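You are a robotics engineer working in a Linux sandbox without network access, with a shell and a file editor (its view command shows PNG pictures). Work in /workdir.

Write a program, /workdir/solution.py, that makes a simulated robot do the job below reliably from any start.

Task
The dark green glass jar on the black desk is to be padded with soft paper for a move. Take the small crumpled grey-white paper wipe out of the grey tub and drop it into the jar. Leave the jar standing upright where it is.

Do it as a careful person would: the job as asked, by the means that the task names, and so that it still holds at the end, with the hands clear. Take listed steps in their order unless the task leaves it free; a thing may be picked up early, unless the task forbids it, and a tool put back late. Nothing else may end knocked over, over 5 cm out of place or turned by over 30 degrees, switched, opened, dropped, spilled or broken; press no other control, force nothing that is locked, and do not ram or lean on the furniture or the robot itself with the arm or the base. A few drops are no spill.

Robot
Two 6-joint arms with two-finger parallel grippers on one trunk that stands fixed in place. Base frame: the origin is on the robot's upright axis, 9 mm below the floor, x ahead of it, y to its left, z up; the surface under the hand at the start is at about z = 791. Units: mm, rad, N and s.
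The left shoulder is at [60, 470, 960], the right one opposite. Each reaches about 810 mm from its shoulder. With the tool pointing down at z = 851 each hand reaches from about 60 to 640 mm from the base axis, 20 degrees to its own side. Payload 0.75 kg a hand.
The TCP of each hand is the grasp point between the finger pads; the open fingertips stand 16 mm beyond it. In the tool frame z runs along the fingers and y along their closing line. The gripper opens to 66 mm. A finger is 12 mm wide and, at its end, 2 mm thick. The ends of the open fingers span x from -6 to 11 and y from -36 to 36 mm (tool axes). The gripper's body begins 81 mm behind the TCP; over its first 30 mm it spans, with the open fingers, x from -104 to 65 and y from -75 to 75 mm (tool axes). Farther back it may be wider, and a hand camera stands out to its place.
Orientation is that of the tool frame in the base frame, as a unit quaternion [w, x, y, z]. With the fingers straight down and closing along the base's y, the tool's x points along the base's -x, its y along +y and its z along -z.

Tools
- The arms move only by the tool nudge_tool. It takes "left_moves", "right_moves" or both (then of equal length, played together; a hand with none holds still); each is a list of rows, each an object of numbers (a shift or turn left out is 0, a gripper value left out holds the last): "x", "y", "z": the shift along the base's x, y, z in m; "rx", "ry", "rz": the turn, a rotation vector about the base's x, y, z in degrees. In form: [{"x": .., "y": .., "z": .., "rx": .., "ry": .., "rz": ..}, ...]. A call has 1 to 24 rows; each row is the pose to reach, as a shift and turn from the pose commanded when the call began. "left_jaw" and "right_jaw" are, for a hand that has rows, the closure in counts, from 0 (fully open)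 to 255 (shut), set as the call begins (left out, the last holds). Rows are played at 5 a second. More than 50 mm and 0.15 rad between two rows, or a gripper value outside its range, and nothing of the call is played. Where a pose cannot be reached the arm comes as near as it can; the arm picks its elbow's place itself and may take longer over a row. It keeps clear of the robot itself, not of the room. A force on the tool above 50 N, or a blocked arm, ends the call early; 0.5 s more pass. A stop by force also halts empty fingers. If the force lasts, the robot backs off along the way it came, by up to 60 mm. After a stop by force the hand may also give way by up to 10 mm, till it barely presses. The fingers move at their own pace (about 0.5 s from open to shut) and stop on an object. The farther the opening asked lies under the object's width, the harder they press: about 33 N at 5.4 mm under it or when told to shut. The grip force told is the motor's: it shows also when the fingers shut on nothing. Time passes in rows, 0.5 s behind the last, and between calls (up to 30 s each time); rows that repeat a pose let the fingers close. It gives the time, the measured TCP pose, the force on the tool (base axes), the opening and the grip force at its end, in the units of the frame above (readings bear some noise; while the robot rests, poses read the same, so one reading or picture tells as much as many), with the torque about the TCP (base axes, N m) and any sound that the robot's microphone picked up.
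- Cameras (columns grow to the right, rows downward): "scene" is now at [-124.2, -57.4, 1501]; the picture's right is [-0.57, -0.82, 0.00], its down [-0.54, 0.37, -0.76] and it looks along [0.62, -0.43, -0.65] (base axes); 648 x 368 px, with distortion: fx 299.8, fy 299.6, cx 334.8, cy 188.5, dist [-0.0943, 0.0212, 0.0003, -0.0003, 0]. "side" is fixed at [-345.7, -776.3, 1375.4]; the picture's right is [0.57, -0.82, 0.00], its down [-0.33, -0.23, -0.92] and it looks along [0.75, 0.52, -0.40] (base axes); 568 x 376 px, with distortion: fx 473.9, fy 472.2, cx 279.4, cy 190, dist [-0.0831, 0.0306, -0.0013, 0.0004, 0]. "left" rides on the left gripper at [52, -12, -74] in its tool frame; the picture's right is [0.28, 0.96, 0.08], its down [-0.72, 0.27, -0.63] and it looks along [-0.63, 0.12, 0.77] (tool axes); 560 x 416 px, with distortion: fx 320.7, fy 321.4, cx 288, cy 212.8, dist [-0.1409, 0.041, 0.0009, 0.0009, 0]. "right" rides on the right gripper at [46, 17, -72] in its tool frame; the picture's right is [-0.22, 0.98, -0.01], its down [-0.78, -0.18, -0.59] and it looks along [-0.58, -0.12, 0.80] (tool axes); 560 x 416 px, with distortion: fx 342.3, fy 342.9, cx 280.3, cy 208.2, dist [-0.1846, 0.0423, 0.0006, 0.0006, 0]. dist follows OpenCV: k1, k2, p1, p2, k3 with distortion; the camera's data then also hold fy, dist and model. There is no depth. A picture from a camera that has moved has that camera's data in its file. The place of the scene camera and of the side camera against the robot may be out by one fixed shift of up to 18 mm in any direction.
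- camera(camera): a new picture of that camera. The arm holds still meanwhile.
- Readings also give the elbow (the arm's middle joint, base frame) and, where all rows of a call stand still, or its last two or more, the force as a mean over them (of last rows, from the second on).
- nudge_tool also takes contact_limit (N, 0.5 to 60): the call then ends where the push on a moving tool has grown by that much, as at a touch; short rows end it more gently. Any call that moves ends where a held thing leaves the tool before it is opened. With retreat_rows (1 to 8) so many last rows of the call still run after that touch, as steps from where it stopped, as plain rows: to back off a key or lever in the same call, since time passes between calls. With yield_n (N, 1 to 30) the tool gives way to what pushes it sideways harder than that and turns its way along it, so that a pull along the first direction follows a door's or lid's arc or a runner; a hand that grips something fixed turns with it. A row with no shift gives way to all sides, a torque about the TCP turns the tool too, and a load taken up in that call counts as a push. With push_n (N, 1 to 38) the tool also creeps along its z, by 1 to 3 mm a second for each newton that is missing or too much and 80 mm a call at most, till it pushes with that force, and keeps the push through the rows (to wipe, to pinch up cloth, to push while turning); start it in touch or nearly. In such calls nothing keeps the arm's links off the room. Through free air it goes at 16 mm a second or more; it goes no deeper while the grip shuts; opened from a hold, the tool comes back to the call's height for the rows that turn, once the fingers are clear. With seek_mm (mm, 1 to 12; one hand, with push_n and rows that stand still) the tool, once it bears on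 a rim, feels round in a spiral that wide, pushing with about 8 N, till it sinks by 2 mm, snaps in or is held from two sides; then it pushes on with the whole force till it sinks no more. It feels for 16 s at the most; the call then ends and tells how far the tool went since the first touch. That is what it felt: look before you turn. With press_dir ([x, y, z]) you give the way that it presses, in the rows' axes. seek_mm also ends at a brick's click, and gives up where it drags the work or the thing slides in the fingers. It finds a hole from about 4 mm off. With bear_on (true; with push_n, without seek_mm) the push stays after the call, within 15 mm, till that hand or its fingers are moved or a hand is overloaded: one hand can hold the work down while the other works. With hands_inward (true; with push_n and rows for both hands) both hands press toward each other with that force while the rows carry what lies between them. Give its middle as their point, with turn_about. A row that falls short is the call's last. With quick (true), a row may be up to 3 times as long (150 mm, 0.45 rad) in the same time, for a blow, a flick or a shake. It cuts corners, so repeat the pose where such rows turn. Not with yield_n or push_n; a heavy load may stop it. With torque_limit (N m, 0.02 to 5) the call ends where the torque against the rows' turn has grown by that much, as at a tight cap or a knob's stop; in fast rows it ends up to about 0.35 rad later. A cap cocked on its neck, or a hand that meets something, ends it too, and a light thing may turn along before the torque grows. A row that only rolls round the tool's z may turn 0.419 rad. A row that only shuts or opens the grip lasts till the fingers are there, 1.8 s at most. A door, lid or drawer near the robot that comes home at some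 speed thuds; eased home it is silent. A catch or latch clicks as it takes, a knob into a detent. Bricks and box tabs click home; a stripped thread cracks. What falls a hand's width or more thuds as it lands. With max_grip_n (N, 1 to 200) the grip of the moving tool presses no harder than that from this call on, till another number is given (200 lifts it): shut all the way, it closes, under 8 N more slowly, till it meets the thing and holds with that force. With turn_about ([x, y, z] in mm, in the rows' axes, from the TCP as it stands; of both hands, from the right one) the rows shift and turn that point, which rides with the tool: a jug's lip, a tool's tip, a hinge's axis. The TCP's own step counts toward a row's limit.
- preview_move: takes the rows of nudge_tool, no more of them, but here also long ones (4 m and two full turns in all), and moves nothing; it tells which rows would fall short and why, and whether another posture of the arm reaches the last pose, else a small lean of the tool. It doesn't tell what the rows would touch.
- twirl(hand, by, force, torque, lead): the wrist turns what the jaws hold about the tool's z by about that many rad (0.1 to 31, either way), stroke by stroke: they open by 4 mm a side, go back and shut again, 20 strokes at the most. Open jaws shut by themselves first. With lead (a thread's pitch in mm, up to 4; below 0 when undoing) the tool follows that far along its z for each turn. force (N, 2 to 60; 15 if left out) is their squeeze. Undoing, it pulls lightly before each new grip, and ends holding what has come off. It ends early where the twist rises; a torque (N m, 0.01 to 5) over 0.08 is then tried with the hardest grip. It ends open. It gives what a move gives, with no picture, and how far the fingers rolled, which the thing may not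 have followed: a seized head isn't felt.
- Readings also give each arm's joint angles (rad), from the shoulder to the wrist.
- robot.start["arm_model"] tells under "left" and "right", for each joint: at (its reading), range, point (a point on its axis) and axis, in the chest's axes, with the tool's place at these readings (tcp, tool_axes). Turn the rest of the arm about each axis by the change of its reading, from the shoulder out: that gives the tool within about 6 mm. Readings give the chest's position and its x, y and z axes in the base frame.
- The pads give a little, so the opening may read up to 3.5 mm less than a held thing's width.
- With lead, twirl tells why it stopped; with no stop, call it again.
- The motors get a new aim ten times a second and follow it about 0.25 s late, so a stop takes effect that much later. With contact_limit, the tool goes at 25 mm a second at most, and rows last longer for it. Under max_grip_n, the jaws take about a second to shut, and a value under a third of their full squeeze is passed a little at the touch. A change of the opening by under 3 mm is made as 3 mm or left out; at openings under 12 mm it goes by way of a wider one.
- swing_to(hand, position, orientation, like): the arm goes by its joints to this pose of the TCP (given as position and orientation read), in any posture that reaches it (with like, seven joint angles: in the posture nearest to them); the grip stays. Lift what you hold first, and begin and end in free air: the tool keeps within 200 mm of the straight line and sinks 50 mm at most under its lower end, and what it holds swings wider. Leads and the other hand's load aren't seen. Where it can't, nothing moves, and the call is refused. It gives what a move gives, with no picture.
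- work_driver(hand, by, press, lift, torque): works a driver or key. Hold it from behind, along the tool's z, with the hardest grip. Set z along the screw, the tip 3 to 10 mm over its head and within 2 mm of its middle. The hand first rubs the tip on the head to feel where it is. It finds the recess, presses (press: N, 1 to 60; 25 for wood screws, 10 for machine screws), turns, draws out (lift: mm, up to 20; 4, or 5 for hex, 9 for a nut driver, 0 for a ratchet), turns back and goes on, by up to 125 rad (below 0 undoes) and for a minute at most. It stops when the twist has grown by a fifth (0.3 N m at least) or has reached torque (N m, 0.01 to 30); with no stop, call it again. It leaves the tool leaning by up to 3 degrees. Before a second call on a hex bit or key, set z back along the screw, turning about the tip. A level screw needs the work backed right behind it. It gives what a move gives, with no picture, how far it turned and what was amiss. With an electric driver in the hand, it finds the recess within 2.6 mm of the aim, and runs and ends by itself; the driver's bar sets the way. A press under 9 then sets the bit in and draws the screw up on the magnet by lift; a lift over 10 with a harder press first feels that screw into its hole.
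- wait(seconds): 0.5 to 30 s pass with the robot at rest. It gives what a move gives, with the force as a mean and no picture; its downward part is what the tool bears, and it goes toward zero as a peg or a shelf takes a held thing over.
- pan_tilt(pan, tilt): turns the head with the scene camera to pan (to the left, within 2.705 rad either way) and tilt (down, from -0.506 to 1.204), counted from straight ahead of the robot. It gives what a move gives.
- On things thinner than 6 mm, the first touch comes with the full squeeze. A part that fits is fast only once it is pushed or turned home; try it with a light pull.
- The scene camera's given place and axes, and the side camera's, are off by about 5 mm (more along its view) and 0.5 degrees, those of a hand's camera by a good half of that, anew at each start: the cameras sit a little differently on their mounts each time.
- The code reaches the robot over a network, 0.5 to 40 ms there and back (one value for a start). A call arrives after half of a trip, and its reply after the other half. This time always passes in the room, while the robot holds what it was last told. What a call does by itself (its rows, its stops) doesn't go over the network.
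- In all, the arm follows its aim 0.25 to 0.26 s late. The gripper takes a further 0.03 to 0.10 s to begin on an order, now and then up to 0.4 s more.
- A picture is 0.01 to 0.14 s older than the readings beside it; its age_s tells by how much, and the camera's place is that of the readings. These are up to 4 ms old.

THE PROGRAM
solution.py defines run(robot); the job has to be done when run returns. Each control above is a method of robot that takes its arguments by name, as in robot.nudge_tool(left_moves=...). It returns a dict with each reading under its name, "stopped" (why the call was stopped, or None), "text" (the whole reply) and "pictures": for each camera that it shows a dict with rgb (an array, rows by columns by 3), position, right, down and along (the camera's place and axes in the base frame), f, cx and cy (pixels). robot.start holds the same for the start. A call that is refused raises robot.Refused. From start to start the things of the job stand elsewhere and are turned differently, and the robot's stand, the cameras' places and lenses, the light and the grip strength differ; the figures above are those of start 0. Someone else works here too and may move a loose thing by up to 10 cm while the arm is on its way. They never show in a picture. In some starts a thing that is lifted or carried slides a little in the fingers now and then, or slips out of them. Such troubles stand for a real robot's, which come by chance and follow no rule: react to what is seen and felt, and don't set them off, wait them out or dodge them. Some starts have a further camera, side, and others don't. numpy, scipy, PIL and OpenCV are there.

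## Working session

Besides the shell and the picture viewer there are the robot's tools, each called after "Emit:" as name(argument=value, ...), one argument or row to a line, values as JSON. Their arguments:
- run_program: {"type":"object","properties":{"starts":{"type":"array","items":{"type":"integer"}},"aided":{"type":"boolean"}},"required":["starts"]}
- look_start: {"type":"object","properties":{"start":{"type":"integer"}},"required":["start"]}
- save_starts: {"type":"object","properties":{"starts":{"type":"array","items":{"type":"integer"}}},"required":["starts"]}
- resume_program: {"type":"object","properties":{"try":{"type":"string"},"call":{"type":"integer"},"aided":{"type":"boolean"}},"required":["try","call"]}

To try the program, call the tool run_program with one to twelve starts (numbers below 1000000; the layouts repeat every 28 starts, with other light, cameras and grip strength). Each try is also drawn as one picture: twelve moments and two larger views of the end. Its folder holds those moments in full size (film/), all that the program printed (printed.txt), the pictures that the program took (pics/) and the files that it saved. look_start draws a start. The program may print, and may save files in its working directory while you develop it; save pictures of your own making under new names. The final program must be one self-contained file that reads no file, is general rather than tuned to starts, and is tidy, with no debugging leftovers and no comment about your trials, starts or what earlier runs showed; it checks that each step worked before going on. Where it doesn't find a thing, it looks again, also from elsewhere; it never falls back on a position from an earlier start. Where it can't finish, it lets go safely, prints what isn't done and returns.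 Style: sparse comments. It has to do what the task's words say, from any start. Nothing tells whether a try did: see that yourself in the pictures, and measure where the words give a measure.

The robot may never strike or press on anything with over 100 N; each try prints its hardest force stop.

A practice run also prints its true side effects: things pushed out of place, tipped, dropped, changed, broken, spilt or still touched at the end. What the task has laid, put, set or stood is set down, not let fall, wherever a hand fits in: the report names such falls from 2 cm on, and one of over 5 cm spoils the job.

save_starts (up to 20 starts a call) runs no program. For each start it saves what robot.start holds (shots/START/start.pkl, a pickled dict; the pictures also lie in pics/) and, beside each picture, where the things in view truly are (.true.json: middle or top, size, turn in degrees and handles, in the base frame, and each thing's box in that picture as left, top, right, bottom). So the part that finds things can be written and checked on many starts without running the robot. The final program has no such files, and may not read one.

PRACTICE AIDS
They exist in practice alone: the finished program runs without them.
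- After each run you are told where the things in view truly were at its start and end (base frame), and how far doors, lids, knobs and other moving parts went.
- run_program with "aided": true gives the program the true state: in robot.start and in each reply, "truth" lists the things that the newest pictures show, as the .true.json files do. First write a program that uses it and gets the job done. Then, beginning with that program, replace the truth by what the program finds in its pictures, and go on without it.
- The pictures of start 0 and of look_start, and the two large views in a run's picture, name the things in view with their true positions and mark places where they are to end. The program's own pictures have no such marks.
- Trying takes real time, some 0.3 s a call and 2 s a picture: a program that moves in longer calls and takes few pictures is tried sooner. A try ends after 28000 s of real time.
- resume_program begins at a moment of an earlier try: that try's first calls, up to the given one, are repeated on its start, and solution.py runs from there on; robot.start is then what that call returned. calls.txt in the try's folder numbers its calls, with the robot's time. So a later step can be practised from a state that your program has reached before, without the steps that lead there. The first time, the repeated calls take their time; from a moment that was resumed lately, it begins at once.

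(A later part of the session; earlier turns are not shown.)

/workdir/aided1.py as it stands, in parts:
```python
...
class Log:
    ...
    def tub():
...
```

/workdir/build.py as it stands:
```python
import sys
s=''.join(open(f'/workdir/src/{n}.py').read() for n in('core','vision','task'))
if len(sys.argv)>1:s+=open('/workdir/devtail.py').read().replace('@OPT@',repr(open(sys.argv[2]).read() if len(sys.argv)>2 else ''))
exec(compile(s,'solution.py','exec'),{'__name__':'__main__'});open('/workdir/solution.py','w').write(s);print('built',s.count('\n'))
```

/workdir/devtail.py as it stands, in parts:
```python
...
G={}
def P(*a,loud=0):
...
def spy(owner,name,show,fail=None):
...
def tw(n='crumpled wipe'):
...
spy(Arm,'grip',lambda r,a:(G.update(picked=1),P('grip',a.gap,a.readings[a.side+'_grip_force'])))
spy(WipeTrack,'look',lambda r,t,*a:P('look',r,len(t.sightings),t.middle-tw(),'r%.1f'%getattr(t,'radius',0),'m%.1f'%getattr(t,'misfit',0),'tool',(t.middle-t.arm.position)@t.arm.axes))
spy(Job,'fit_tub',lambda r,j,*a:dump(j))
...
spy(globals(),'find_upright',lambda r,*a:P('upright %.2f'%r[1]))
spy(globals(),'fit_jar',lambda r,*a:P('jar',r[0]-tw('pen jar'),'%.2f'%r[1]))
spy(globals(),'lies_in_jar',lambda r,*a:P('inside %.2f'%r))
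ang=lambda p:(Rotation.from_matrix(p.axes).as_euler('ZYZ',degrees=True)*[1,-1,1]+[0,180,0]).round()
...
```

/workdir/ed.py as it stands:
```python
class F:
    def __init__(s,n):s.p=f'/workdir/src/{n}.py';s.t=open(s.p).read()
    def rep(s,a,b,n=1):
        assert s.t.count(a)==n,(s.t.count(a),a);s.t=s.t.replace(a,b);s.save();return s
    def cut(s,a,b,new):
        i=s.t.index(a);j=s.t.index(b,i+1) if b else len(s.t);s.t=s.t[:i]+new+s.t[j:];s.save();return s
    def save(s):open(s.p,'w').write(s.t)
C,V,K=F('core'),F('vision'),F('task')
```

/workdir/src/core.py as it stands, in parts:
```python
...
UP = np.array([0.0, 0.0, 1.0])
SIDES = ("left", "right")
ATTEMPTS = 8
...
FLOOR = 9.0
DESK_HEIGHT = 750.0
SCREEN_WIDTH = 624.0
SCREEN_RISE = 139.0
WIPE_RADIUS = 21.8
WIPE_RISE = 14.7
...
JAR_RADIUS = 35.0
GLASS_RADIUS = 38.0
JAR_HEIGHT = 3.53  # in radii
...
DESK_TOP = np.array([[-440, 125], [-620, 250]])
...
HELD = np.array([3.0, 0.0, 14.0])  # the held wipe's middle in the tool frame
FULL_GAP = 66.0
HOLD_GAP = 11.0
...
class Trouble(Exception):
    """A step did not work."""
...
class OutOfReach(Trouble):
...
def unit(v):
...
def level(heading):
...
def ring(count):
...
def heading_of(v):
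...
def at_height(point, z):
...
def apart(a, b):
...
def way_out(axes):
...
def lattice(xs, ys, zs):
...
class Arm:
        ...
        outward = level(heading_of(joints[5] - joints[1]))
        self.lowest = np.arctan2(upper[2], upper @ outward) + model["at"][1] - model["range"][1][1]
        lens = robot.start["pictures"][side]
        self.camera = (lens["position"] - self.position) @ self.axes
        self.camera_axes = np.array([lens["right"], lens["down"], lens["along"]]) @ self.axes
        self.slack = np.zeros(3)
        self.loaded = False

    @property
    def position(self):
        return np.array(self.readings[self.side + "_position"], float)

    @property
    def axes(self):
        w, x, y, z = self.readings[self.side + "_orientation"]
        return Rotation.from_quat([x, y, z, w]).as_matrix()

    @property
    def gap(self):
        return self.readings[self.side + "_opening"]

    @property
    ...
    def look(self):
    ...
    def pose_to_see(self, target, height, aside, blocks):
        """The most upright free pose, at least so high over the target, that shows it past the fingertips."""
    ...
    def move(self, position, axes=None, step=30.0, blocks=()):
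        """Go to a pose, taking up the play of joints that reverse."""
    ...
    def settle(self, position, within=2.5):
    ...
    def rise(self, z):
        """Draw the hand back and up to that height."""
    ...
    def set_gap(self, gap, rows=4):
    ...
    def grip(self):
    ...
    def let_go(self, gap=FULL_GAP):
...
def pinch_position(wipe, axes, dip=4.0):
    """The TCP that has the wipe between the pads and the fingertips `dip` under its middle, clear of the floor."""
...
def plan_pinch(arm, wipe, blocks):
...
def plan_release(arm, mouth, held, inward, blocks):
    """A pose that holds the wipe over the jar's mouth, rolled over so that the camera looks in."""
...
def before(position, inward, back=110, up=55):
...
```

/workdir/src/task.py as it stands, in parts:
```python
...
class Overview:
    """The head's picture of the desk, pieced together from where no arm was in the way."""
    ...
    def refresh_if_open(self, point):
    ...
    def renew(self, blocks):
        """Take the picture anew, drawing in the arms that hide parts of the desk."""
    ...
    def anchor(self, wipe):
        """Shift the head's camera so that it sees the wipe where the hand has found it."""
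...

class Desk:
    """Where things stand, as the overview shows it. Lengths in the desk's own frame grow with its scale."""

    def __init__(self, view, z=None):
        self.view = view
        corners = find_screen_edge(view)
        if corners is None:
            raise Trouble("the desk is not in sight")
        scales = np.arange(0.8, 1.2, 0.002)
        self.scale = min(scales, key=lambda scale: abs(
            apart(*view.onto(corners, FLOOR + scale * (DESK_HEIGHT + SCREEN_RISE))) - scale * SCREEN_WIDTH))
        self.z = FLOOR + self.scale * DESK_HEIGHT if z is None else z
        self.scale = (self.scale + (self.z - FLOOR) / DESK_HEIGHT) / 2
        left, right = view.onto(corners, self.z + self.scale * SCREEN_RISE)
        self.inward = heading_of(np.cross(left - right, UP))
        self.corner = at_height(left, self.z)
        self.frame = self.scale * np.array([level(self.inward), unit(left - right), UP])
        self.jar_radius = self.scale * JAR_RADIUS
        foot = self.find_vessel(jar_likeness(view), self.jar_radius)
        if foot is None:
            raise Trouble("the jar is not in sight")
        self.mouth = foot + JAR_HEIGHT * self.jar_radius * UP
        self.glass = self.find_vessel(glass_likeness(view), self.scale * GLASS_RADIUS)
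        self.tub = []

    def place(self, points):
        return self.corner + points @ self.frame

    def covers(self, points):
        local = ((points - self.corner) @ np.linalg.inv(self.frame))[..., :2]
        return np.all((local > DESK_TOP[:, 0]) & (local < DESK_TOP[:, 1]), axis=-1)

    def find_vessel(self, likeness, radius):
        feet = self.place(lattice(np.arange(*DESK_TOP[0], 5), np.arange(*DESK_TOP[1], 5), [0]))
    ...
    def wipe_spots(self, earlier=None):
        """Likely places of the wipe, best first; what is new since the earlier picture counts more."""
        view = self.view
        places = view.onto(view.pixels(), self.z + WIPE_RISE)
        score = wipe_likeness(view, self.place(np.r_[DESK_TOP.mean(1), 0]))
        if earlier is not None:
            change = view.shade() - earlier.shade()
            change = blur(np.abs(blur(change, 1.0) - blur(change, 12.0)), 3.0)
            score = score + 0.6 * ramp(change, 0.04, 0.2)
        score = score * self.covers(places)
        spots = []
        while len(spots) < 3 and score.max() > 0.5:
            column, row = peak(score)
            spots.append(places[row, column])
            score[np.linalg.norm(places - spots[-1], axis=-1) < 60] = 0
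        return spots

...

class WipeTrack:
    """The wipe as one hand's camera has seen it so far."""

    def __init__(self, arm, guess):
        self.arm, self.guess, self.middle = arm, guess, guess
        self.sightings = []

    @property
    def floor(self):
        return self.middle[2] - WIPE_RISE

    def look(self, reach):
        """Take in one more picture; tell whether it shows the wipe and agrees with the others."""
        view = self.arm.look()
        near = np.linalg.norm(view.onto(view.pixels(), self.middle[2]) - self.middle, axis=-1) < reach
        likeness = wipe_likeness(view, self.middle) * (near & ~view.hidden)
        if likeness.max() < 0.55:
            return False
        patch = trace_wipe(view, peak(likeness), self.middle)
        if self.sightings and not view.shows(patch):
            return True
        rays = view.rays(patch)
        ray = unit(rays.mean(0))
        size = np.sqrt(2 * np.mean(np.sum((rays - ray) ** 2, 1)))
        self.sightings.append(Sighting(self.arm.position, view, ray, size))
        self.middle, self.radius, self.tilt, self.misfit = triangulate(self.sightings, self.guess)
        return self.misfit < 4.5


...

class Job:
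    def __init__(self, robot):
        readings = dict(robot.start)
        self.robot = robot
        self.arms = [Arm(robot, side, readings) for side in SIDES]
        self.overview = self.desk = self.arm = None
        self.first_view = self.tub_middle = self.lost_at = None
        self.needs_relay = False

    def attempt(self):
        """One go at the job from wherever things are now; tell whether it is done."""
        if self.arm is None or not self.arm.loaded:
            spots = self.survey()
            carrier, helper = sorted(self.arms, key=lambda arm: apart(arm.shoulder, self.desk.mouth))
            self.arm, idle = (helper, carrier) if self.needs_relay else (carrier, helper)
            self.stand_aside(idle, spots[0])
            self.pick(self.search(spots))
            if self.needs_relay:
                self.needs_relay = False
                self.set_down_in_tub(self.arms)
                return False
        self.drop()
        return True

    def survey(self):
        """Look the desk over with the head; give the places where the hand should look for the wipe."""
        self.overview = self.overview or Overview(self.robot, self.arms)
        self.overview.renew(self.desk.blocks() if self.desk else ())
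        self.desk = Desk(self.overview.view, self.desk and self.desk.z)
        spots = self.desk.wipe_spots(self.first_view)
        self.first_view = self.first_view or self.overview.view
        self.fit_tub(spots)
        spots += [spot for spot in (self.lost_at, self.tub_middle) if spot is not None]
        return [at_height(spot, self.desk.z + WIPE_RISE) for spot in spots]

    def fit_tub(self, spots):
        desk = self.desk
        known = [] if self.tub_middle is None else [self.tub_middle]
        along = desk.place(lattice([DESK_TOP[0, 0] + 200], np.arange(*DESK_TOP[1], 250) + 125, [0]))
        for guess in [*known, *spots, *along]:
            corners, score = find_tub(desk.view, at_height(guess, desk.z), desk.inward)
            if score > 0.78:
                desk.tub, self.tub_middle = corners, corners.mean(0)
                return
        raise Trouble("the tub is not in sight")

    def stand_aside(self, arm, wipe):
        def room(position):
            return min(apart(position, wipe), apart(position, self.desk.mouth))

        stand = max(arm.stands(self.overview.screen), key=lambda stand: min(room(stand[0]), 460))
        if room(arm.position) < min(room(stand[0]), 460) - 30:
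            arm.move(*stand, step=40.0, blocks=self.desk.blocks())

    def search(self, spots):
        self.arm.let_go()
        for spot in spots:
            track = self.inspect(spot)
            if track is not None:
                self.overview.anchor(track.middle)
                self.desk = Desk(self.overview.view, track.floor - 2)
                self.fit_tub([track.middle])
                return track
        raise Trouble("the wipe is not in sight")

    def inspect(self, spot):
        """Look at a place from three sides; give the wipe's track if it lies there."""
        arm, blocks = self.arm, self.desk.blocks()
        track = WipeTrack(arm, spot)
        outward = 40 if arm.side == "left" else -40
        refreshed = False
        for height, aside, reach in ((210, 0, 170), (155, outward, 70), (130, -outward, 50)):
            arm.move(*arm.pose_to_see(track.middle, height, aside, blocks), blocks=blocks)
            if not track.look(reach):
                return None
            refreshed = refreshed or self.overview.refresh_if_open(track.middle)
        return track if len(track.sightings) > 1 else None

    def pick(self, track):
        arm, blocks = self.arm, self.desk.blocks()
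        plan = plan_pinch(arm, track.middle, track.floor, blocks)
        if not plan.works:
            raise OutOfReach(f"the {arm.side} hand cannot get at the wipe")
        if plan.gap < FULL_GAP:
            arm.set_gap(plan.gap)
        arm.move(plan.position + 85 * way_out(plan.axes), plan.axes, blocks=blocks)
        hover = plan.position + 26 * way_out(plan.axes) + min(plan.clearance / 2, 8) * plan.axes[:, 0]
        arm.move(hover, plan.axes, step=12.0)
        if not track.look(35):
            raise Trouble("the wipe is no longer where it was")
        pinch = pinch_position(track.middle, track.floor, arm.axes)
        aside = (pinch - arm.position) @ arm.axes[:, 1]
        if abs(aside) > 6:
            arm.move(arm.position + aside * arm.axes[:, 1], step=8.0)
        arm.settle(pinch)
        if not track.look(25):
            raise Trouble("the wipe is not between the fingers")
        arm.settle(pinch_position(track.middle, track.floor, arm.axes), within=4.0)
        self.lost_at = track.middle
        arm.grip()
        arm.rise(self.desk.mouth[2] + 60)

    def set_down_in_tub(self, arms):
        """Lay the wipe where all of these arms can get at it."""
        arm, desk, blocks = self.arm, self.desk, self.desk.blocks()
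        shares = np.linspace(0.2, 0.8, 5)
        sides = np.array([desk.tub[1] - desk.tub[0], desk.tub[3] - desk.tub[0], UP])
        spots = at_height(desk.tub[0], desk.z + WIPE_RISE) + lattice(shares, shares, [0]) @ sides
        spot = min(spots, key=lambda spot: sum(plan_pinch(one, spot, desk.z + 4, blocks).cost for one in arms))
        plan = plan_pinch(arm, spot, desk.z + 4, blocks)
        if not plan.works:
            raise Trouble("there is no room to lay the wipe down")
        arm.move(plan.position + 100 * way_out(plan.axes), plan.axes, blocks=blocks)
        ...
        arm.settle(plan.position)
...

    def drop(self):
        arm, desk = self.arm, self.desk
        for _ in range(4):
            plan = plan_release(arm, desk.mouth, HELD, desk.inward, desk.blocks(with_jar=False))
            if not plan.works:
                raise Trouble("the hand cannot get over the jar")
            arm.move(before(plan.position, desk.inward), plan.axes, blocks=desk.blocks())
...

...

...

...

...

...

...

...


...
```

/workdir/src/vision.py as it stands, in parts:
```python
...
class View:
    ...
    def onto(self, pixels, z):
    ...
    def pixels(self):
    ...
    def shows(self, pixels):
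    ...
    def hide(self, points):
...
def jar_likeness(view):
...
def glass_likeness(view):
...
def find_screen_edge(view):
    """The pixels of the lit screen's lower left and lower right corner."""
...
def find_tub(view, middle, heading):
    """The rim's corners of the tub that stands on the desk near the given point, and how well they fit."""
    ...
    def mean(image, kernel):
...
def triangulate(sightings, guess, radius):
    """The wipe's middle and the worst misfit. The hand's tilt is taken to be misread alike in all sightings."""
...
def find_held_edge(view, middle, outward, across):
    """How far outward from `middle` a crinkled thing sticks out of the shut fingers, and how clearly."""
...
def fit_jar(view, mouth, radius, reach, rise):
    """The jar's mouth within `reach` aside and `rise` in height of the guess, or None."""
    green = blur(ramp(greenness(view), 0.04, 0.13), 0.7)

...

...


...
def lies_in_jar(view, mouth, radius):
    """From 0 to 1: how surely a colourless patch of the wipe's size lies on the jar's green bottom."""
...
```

```bash
cd /workdir && cp -r src src_bak1 && python - <<'E'
from ed import *
K.cut('class Desk:','    def place(self','''class Desk:
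    """Where things stand, as the overview shows it. Lengths in the desk's own frame grow with its scale."""

    def __init__(self, overview):
        self.view = view = overview.view
        corners = find_screen_edge(view)
        if corners is None:
            raise Trouble("the desk is not in sight")
        floor = FLOOR + overview.shift[2]
        self.scale = min(np.arange(0.8, 1.2, 0.002), key=lambda scale: abs(
            apart(*view.onto(corners, floor + scale * (DESK_HEIGHT + SCREEN_RISE))) - scale * SCREEN_WIDTH))
        self.z = floor + self.scale * DESK_HEIGHT
        self.wipe_z = self.z + self.scale * WIPE_RISE
        left, right = view.onto(corners, self.z + self.scale * SCREEN_RISE)
        self.inward = heading_of(np.cross(left - right, UP))
        self.corner = at_height(left, self.z)
        self.frame = self.scale * np.array([level(self.inward), unit(left - right), UP])
        self.jar_radius = self.scale * JAR_RADIUS
        foot = self.find_vessel(jar_likeness(view), self.jar_radius)
        if foot is None:
            raise Trouble("the jar is not in sight")
        self.mouth = foot + JAR_HEIGHT * self.jar_radius * UP
        self.glass = self.find_vessel(glass_likeness(view), self.scale * GLASS_RADIUS)
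        self.tub = []

''')
K.rep("view.onto(view.pixels(), self.z + WIPE_RISE)","view.onto(view.pixels(), self.wipe_z)")
K.cut('class WipeTrack:','    def look(self, reach)','''class WipeTrack:
    """The wipe as one hand's camera has seen it so far."""

    def __init__(self, arm, guess, radius):
        self.arm, self.guess, self.middle, self.radius = arm, guess, guess, radius
        self.sightings = []

''')
K.rep('''        self.middle, self.radius, self.tilt, self.misfit = triangulate(self.sightings, self.guess)
        return self.misfit < 4.5''','''        self.middle, misfit = triangulate(self.sightings, self.guess, self.radius)
        return misfit < 4.5''')
K.cut('class Job:',None,'''class Job:
    def __init__(self, robot):
        readings = dict(robot.start)
        self.robot = robot
        self.arms = [Arm(robot, side, readings) for side in SIDES]
        self.overview = self.desk = self.arm = None
        self.first_view = self.tub_middle = self.left_at = None
        self.needs_relay = False

    def attempt(self):
        """One go at the job from wherever things are now; tell whether it is done."""
        spots = self.survey()
        carrier, helper = sorted(self.arms, key=lambda arm: apart(arm.shoulder, self.desk.mouth))
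        self.arm, idle = (helper, carrier) if self.needs_relay else (carrier, helper)
        self.stand_aside(idle, spots[0])
        held = self.pick(self.search(spots))
        if self.needs_relay:
            self.needs_relay = False
            self.open_in_tub(self.arms)
            return False
        self.drop(held)
        return True

    def survey(self):
        """Look the desk over with the head; give the places where the hand should look for the wipe."""
        self.overview = self.overview or Overview(self.robot, self.arms)
        self.overview.renew(self.desk.blocks() if self.desk else ())
        self.desk = Desk(self.overview)
        spots = self.desk.wipe_spots(self.first_view)
        self.first_view = self.first_view or self.overview.view
        self.fit_tub(spots)
        spots[1:1] = [spot for spot in (self.left_at, self.tub_middle) if spot is not None]
        return [at_height(spot, self.desk.wipe_z) for spot in spots]

    def fit_tub(self, spots):
        desk = self.desk
        known = [] if self.tub_middle is None else [self.tub_middle]
        along = desk.place(lattice([DESK_TOP[0, 0] + 200], np.arange(*DESK_TOP[1], 250) + 125, [0]))
        for guess in [*known, *spots, *along]:
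            corners, score = find_tub(desk.view, at_height(guess, desk.z), desk.inward)
            if score > 0.78:
                desk.tub, self.tub_middle = corners, corners.mean(0)
                return
        raise Trouble("the tub is not in sight")

    def search(self, spots):
        self.arm.let_go()
        for spot in spots:
            track = self.inspect(spot)
            if track is not None:
                self.overview.anchor(track.middle)
                self.desk = Desk(self.overview)
                self.fit_tub([track.middle])
                return track
        raise Trouble("the wipe is not in sight")

    def inspect(self, spot):
        """Look at a place from three sides; give the wipe's track if it lies there."""
        arm, blocks = self.arm, self.desk.blocks()
        track = WipeTrack(arm, spot, self.desk.scale * WIPE_RADIUS)
        outward = 40 if arm.side == "left" else -40
        refreshed = False
        for height, aside, reach in ((210, 0, 170), (155, outward, 70), (130, -outward, 50)):
            arm.move(*arm.pose_to_see(track.middle, height, aside, blocks), blocks=blocks)
            if not track.look(reach):
                return None
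            refreshed = refreshed or self.overview.refresh_if_open(track.middle)
        return track if len(track.sightings) > 1 else None

    def pick(self, track):
        """Pinch the wipe and lift it; give its middle in the tool frame."""
        arm, blocks = self.arm, self.desk.blocks()
        plan = plan_pinch(arm, track.middle, blocks)
        if not plan.works:
            raise OutOfReach(f"the {arm.side} hand cannot get at the wipe")
        if plan.gap < FULL_GAP:
            arm.set_gap(plan.gap)
        arm.move(plan.position + 100 * way_out(plan.axes), plan.axes, blocks=blocks)
        track.confirm(45)
        hover = plan.position + 26 * way_out(plan.axes) + min(plan.clearance / 2, 8) * plan.axes[:, 0]
        arm.move(hover, plan.axes, step=12.0)
        track.confirm(35)
        pinch = pinch_position(track.middle, arm.axes)
        aside = (pinch - arm.position) @ arm.axes[:, 1]
        if abs(aside) > 6:
            arm.move(arm.position + aside * arm.axes[:, 1], step=8.0)
        arm.settle(pinch)
        track.confirm(25)
        arm.settle(pinch_position(track.middle, arm.axes), within=4.0)
        self.left_at = track.middle
        arm.grip()
        held = self.judge_grip(track.radius)
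        arm.rise(self.desk.mouth[2] + 60)
        return held

    def judge_grip(self, radius):
        arm = self.arm
        outward = unit(np.cross([0, 1, 0], HELD - arm.camera))
        edge, score = find_held_edge(arm.look(), arm.position + arm.axes @ HELD, arm.axes @ outward, arm.axes[:, 1])
        return HELD + (score > 0.5) * np.clip(edge - radius, -8, 10) * outward

    def open_in_tub(self, arms):
        """Lay what the fingers may hold where all of these arms can get at it."""
        arm, desk, blocks = self.arm, self.desk, self.desk.blocks()
        shares = np.linspace(0.2, 0.8, 5)
        sides = np.array([desk.tub[1] - desk.tub[0], desk.tub[3] - desk.tub[0], UP])
        spots = at_height(desk.tub[0], desk.wipe_z + 3) + lattice(shares, shares, [0]) @ sides
        spot = min(spots, key=lambda spot: sum(plan_pinch(one, spot, blocks).cost for one in arms))
        plan = plan_pinch(arm, spot, blocks)
        if not plan.works:
            raise Trouble("there is no room to lay the wipe down")
        arm.move(plan.position + 110 * way_out(plan.axes), plan.axes, blocks=blocks)
        arm.move(plan.position + 28 * way_out(plan.axes), step=15.0)
        if arm.loaded:
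            self.left_at = spot
            arm.settle(plan.position)
        arm.let_go(plan.gap)
        arm.rise(desk.mouth[2] + 60)

    def drop(self, held):
        arm, desk = self.arm, self.desk
        for _ in range(4):
            plan = plan_release(arm, desk.mouth, held, desk.inward, desk.blocks(with_jar=False))
            if not plan.works:
                raise Trouble("the hand cannot get over the jar")
            height = (plan.position + plan.axes @ held - desk.mouth)[2]
            arm.move(before(plan.position, desk.inward), plan.axes, blocks=desk.blocks())
            if self.jar_is_where_planned(plan) and self.centre_over_jar(held, height):
                break
            arm.rise(desk.mouth[2] + 70)
        else:
            raise Trouble("the jar does not stay in sight")
        self.left_at = desk.mouth
        arm.let_go()
        inside = self.sees_wipe_in_jar()
        arm.move(before(arm.position, desk.inward, 10, 30), step=10.0)
        inside = inside or self.sees_wipe_in_jar()
        arm.move(before(plan.position, desk.inward, 130, 70), step=20.0)
        if not inside:
            raise Trouble("the wipe is not seen in the jar")

    def sight_jar(self, reach, rise):
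        """Find the jar's mouth anew with the hand's camera; tell whether it shows."""
        desk = self.desk
        mouth, seen, unhidden = fit_jar(self.arm.look(), desk.mouth, desk.jar_radius, reach, rise)
        found = seen > 0.45 and seen * unhidden > 0.12
        if found:
            desk.mouth = mouth
        return found

    def jar_is_where_planned(self, plan):
        planned = self.desk.mouth
        for back in (70, 170, 0):
            self.arm.move(before(plan.position, self.desk.inward, back), step=20.0)
            if self.sight_jar(135, 6):
                return apart(planned, self.desk.mouth) < 35
        raise Trouble("the jar is not in sight")

    def centre_over_jar(self, held, height):
        arm, desk = self.arm, self.desk

        def goal():
            return desk.mouth + height * UP - arm.axes @ held

        for back, up in ((35, 40), (10, 20), (0, 0), (0, 0), (0, 0)):
            arm.move(before(goal(), desk.inward, back, up), step=8.0 + back / 5)
            if not self.sight_jar(20 + back, 6 + up / 2):
                return False
            if np.linalg.norm((goal() - arm.position) * [1, 1, 0.5]) < 3.5:
                return True
        return apart(goal(), arm.position) < 7

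    def sees_wipe_in_jar(self):
        return lies_in_jar(self.arm.look(), self.desk.mouth, self.desk.jar_radius) > 0.66

    def recover(self, trouble):
        """Get the hand free and empty."""
        arm = self.arm
        if isinstance(trouble, OutOfReach):
            self.needs_relay = not self.needs_relay
        if isinstance(trouble, Slipped):
            self.left_at = arm.position
        if arm is not None:
            arm.rise(self.desk.mouth[2] + 60)
            if arm.shut:
                self.open_in_tub([arm])


def run(robot):
    job, trouble = Job(robot), None
    for _ in range(ATTEMPTS):
        try:
            if trouble is not None:
                job.recover(trouble)
            trouble = None
            if job.attempt():
                print("The wipe is in the jar.")
                return
        except (Trouble, robot.Refused) as error:
            trouble = error
    print(f"Not done: the wipe has not been put into the jar ({trouble}).")
''')
K.rep('''        return misfit < 4.5
''','''        return misfit < 4.5

    def confirm(self, reach):
        if not self.look(reach):
            raise Trouble("the wipe is no longer where it was")
''')
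C.rep('''    @property
    def squeezes(self):''','''    @property
    def shut(self):
        return self.gap < 2 * HOLD_GAP

    @property
    def squeezes(self):''')
K.rep('''        desk = self.desk
        mouth, seen, unhidden = fit_jar(self.arm.look(), desk.mouth,''','''        arm, desk = self.arm, self.desk
        view = arm.look()
        if arm.loaded:
            view.hide(arm.position + arm.axes @ HELD + WIPE_RADIUS * ring(16) @ view.axes)
        mouth, seen, unhidden = fit_jar(view, desk.mouth,''')
V.rep('''"""The jar's mouth within `reach` aside and `rise` in height of the guess, or None."""''','''"""The jar's mouth within `reach` aside and `rise` in height, how well its outline fits and how much of it shows."""''')
t=open('devtail.py').read()
t=t.replace("""spy(WipeTrack,'look',lambda r,t,*a:P('look',r,len(t.sightings),t.middle-tw(),'r%.1f'%getattr(t,'radius',0),'m%.1f'%getattr(t,'misfit',0),""","""spy(globals(),'triangulate',lambda r,*a:G.update(m=r[1]))
spy(globals(),'find_held_edge',lambda r,*a:P('edge %.1f q %.2f'%r))
spy(WipeTrack,'look',lambda r,t,*a:P('look',r,len(t.sightings),t.middle-tw(),'m%.1f'%G.pop('m',-1),""")
t=t.replace("""'%.2f'%r[1]))
spy(globals(),'lies_in_jar'""","""'%.2f %.2f'%r[1:]))
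spy(globals(),'lies_in_jar'""")
open('devtail.py','w').write(t)
E
python build.py dev
```

```text
built 1155
```

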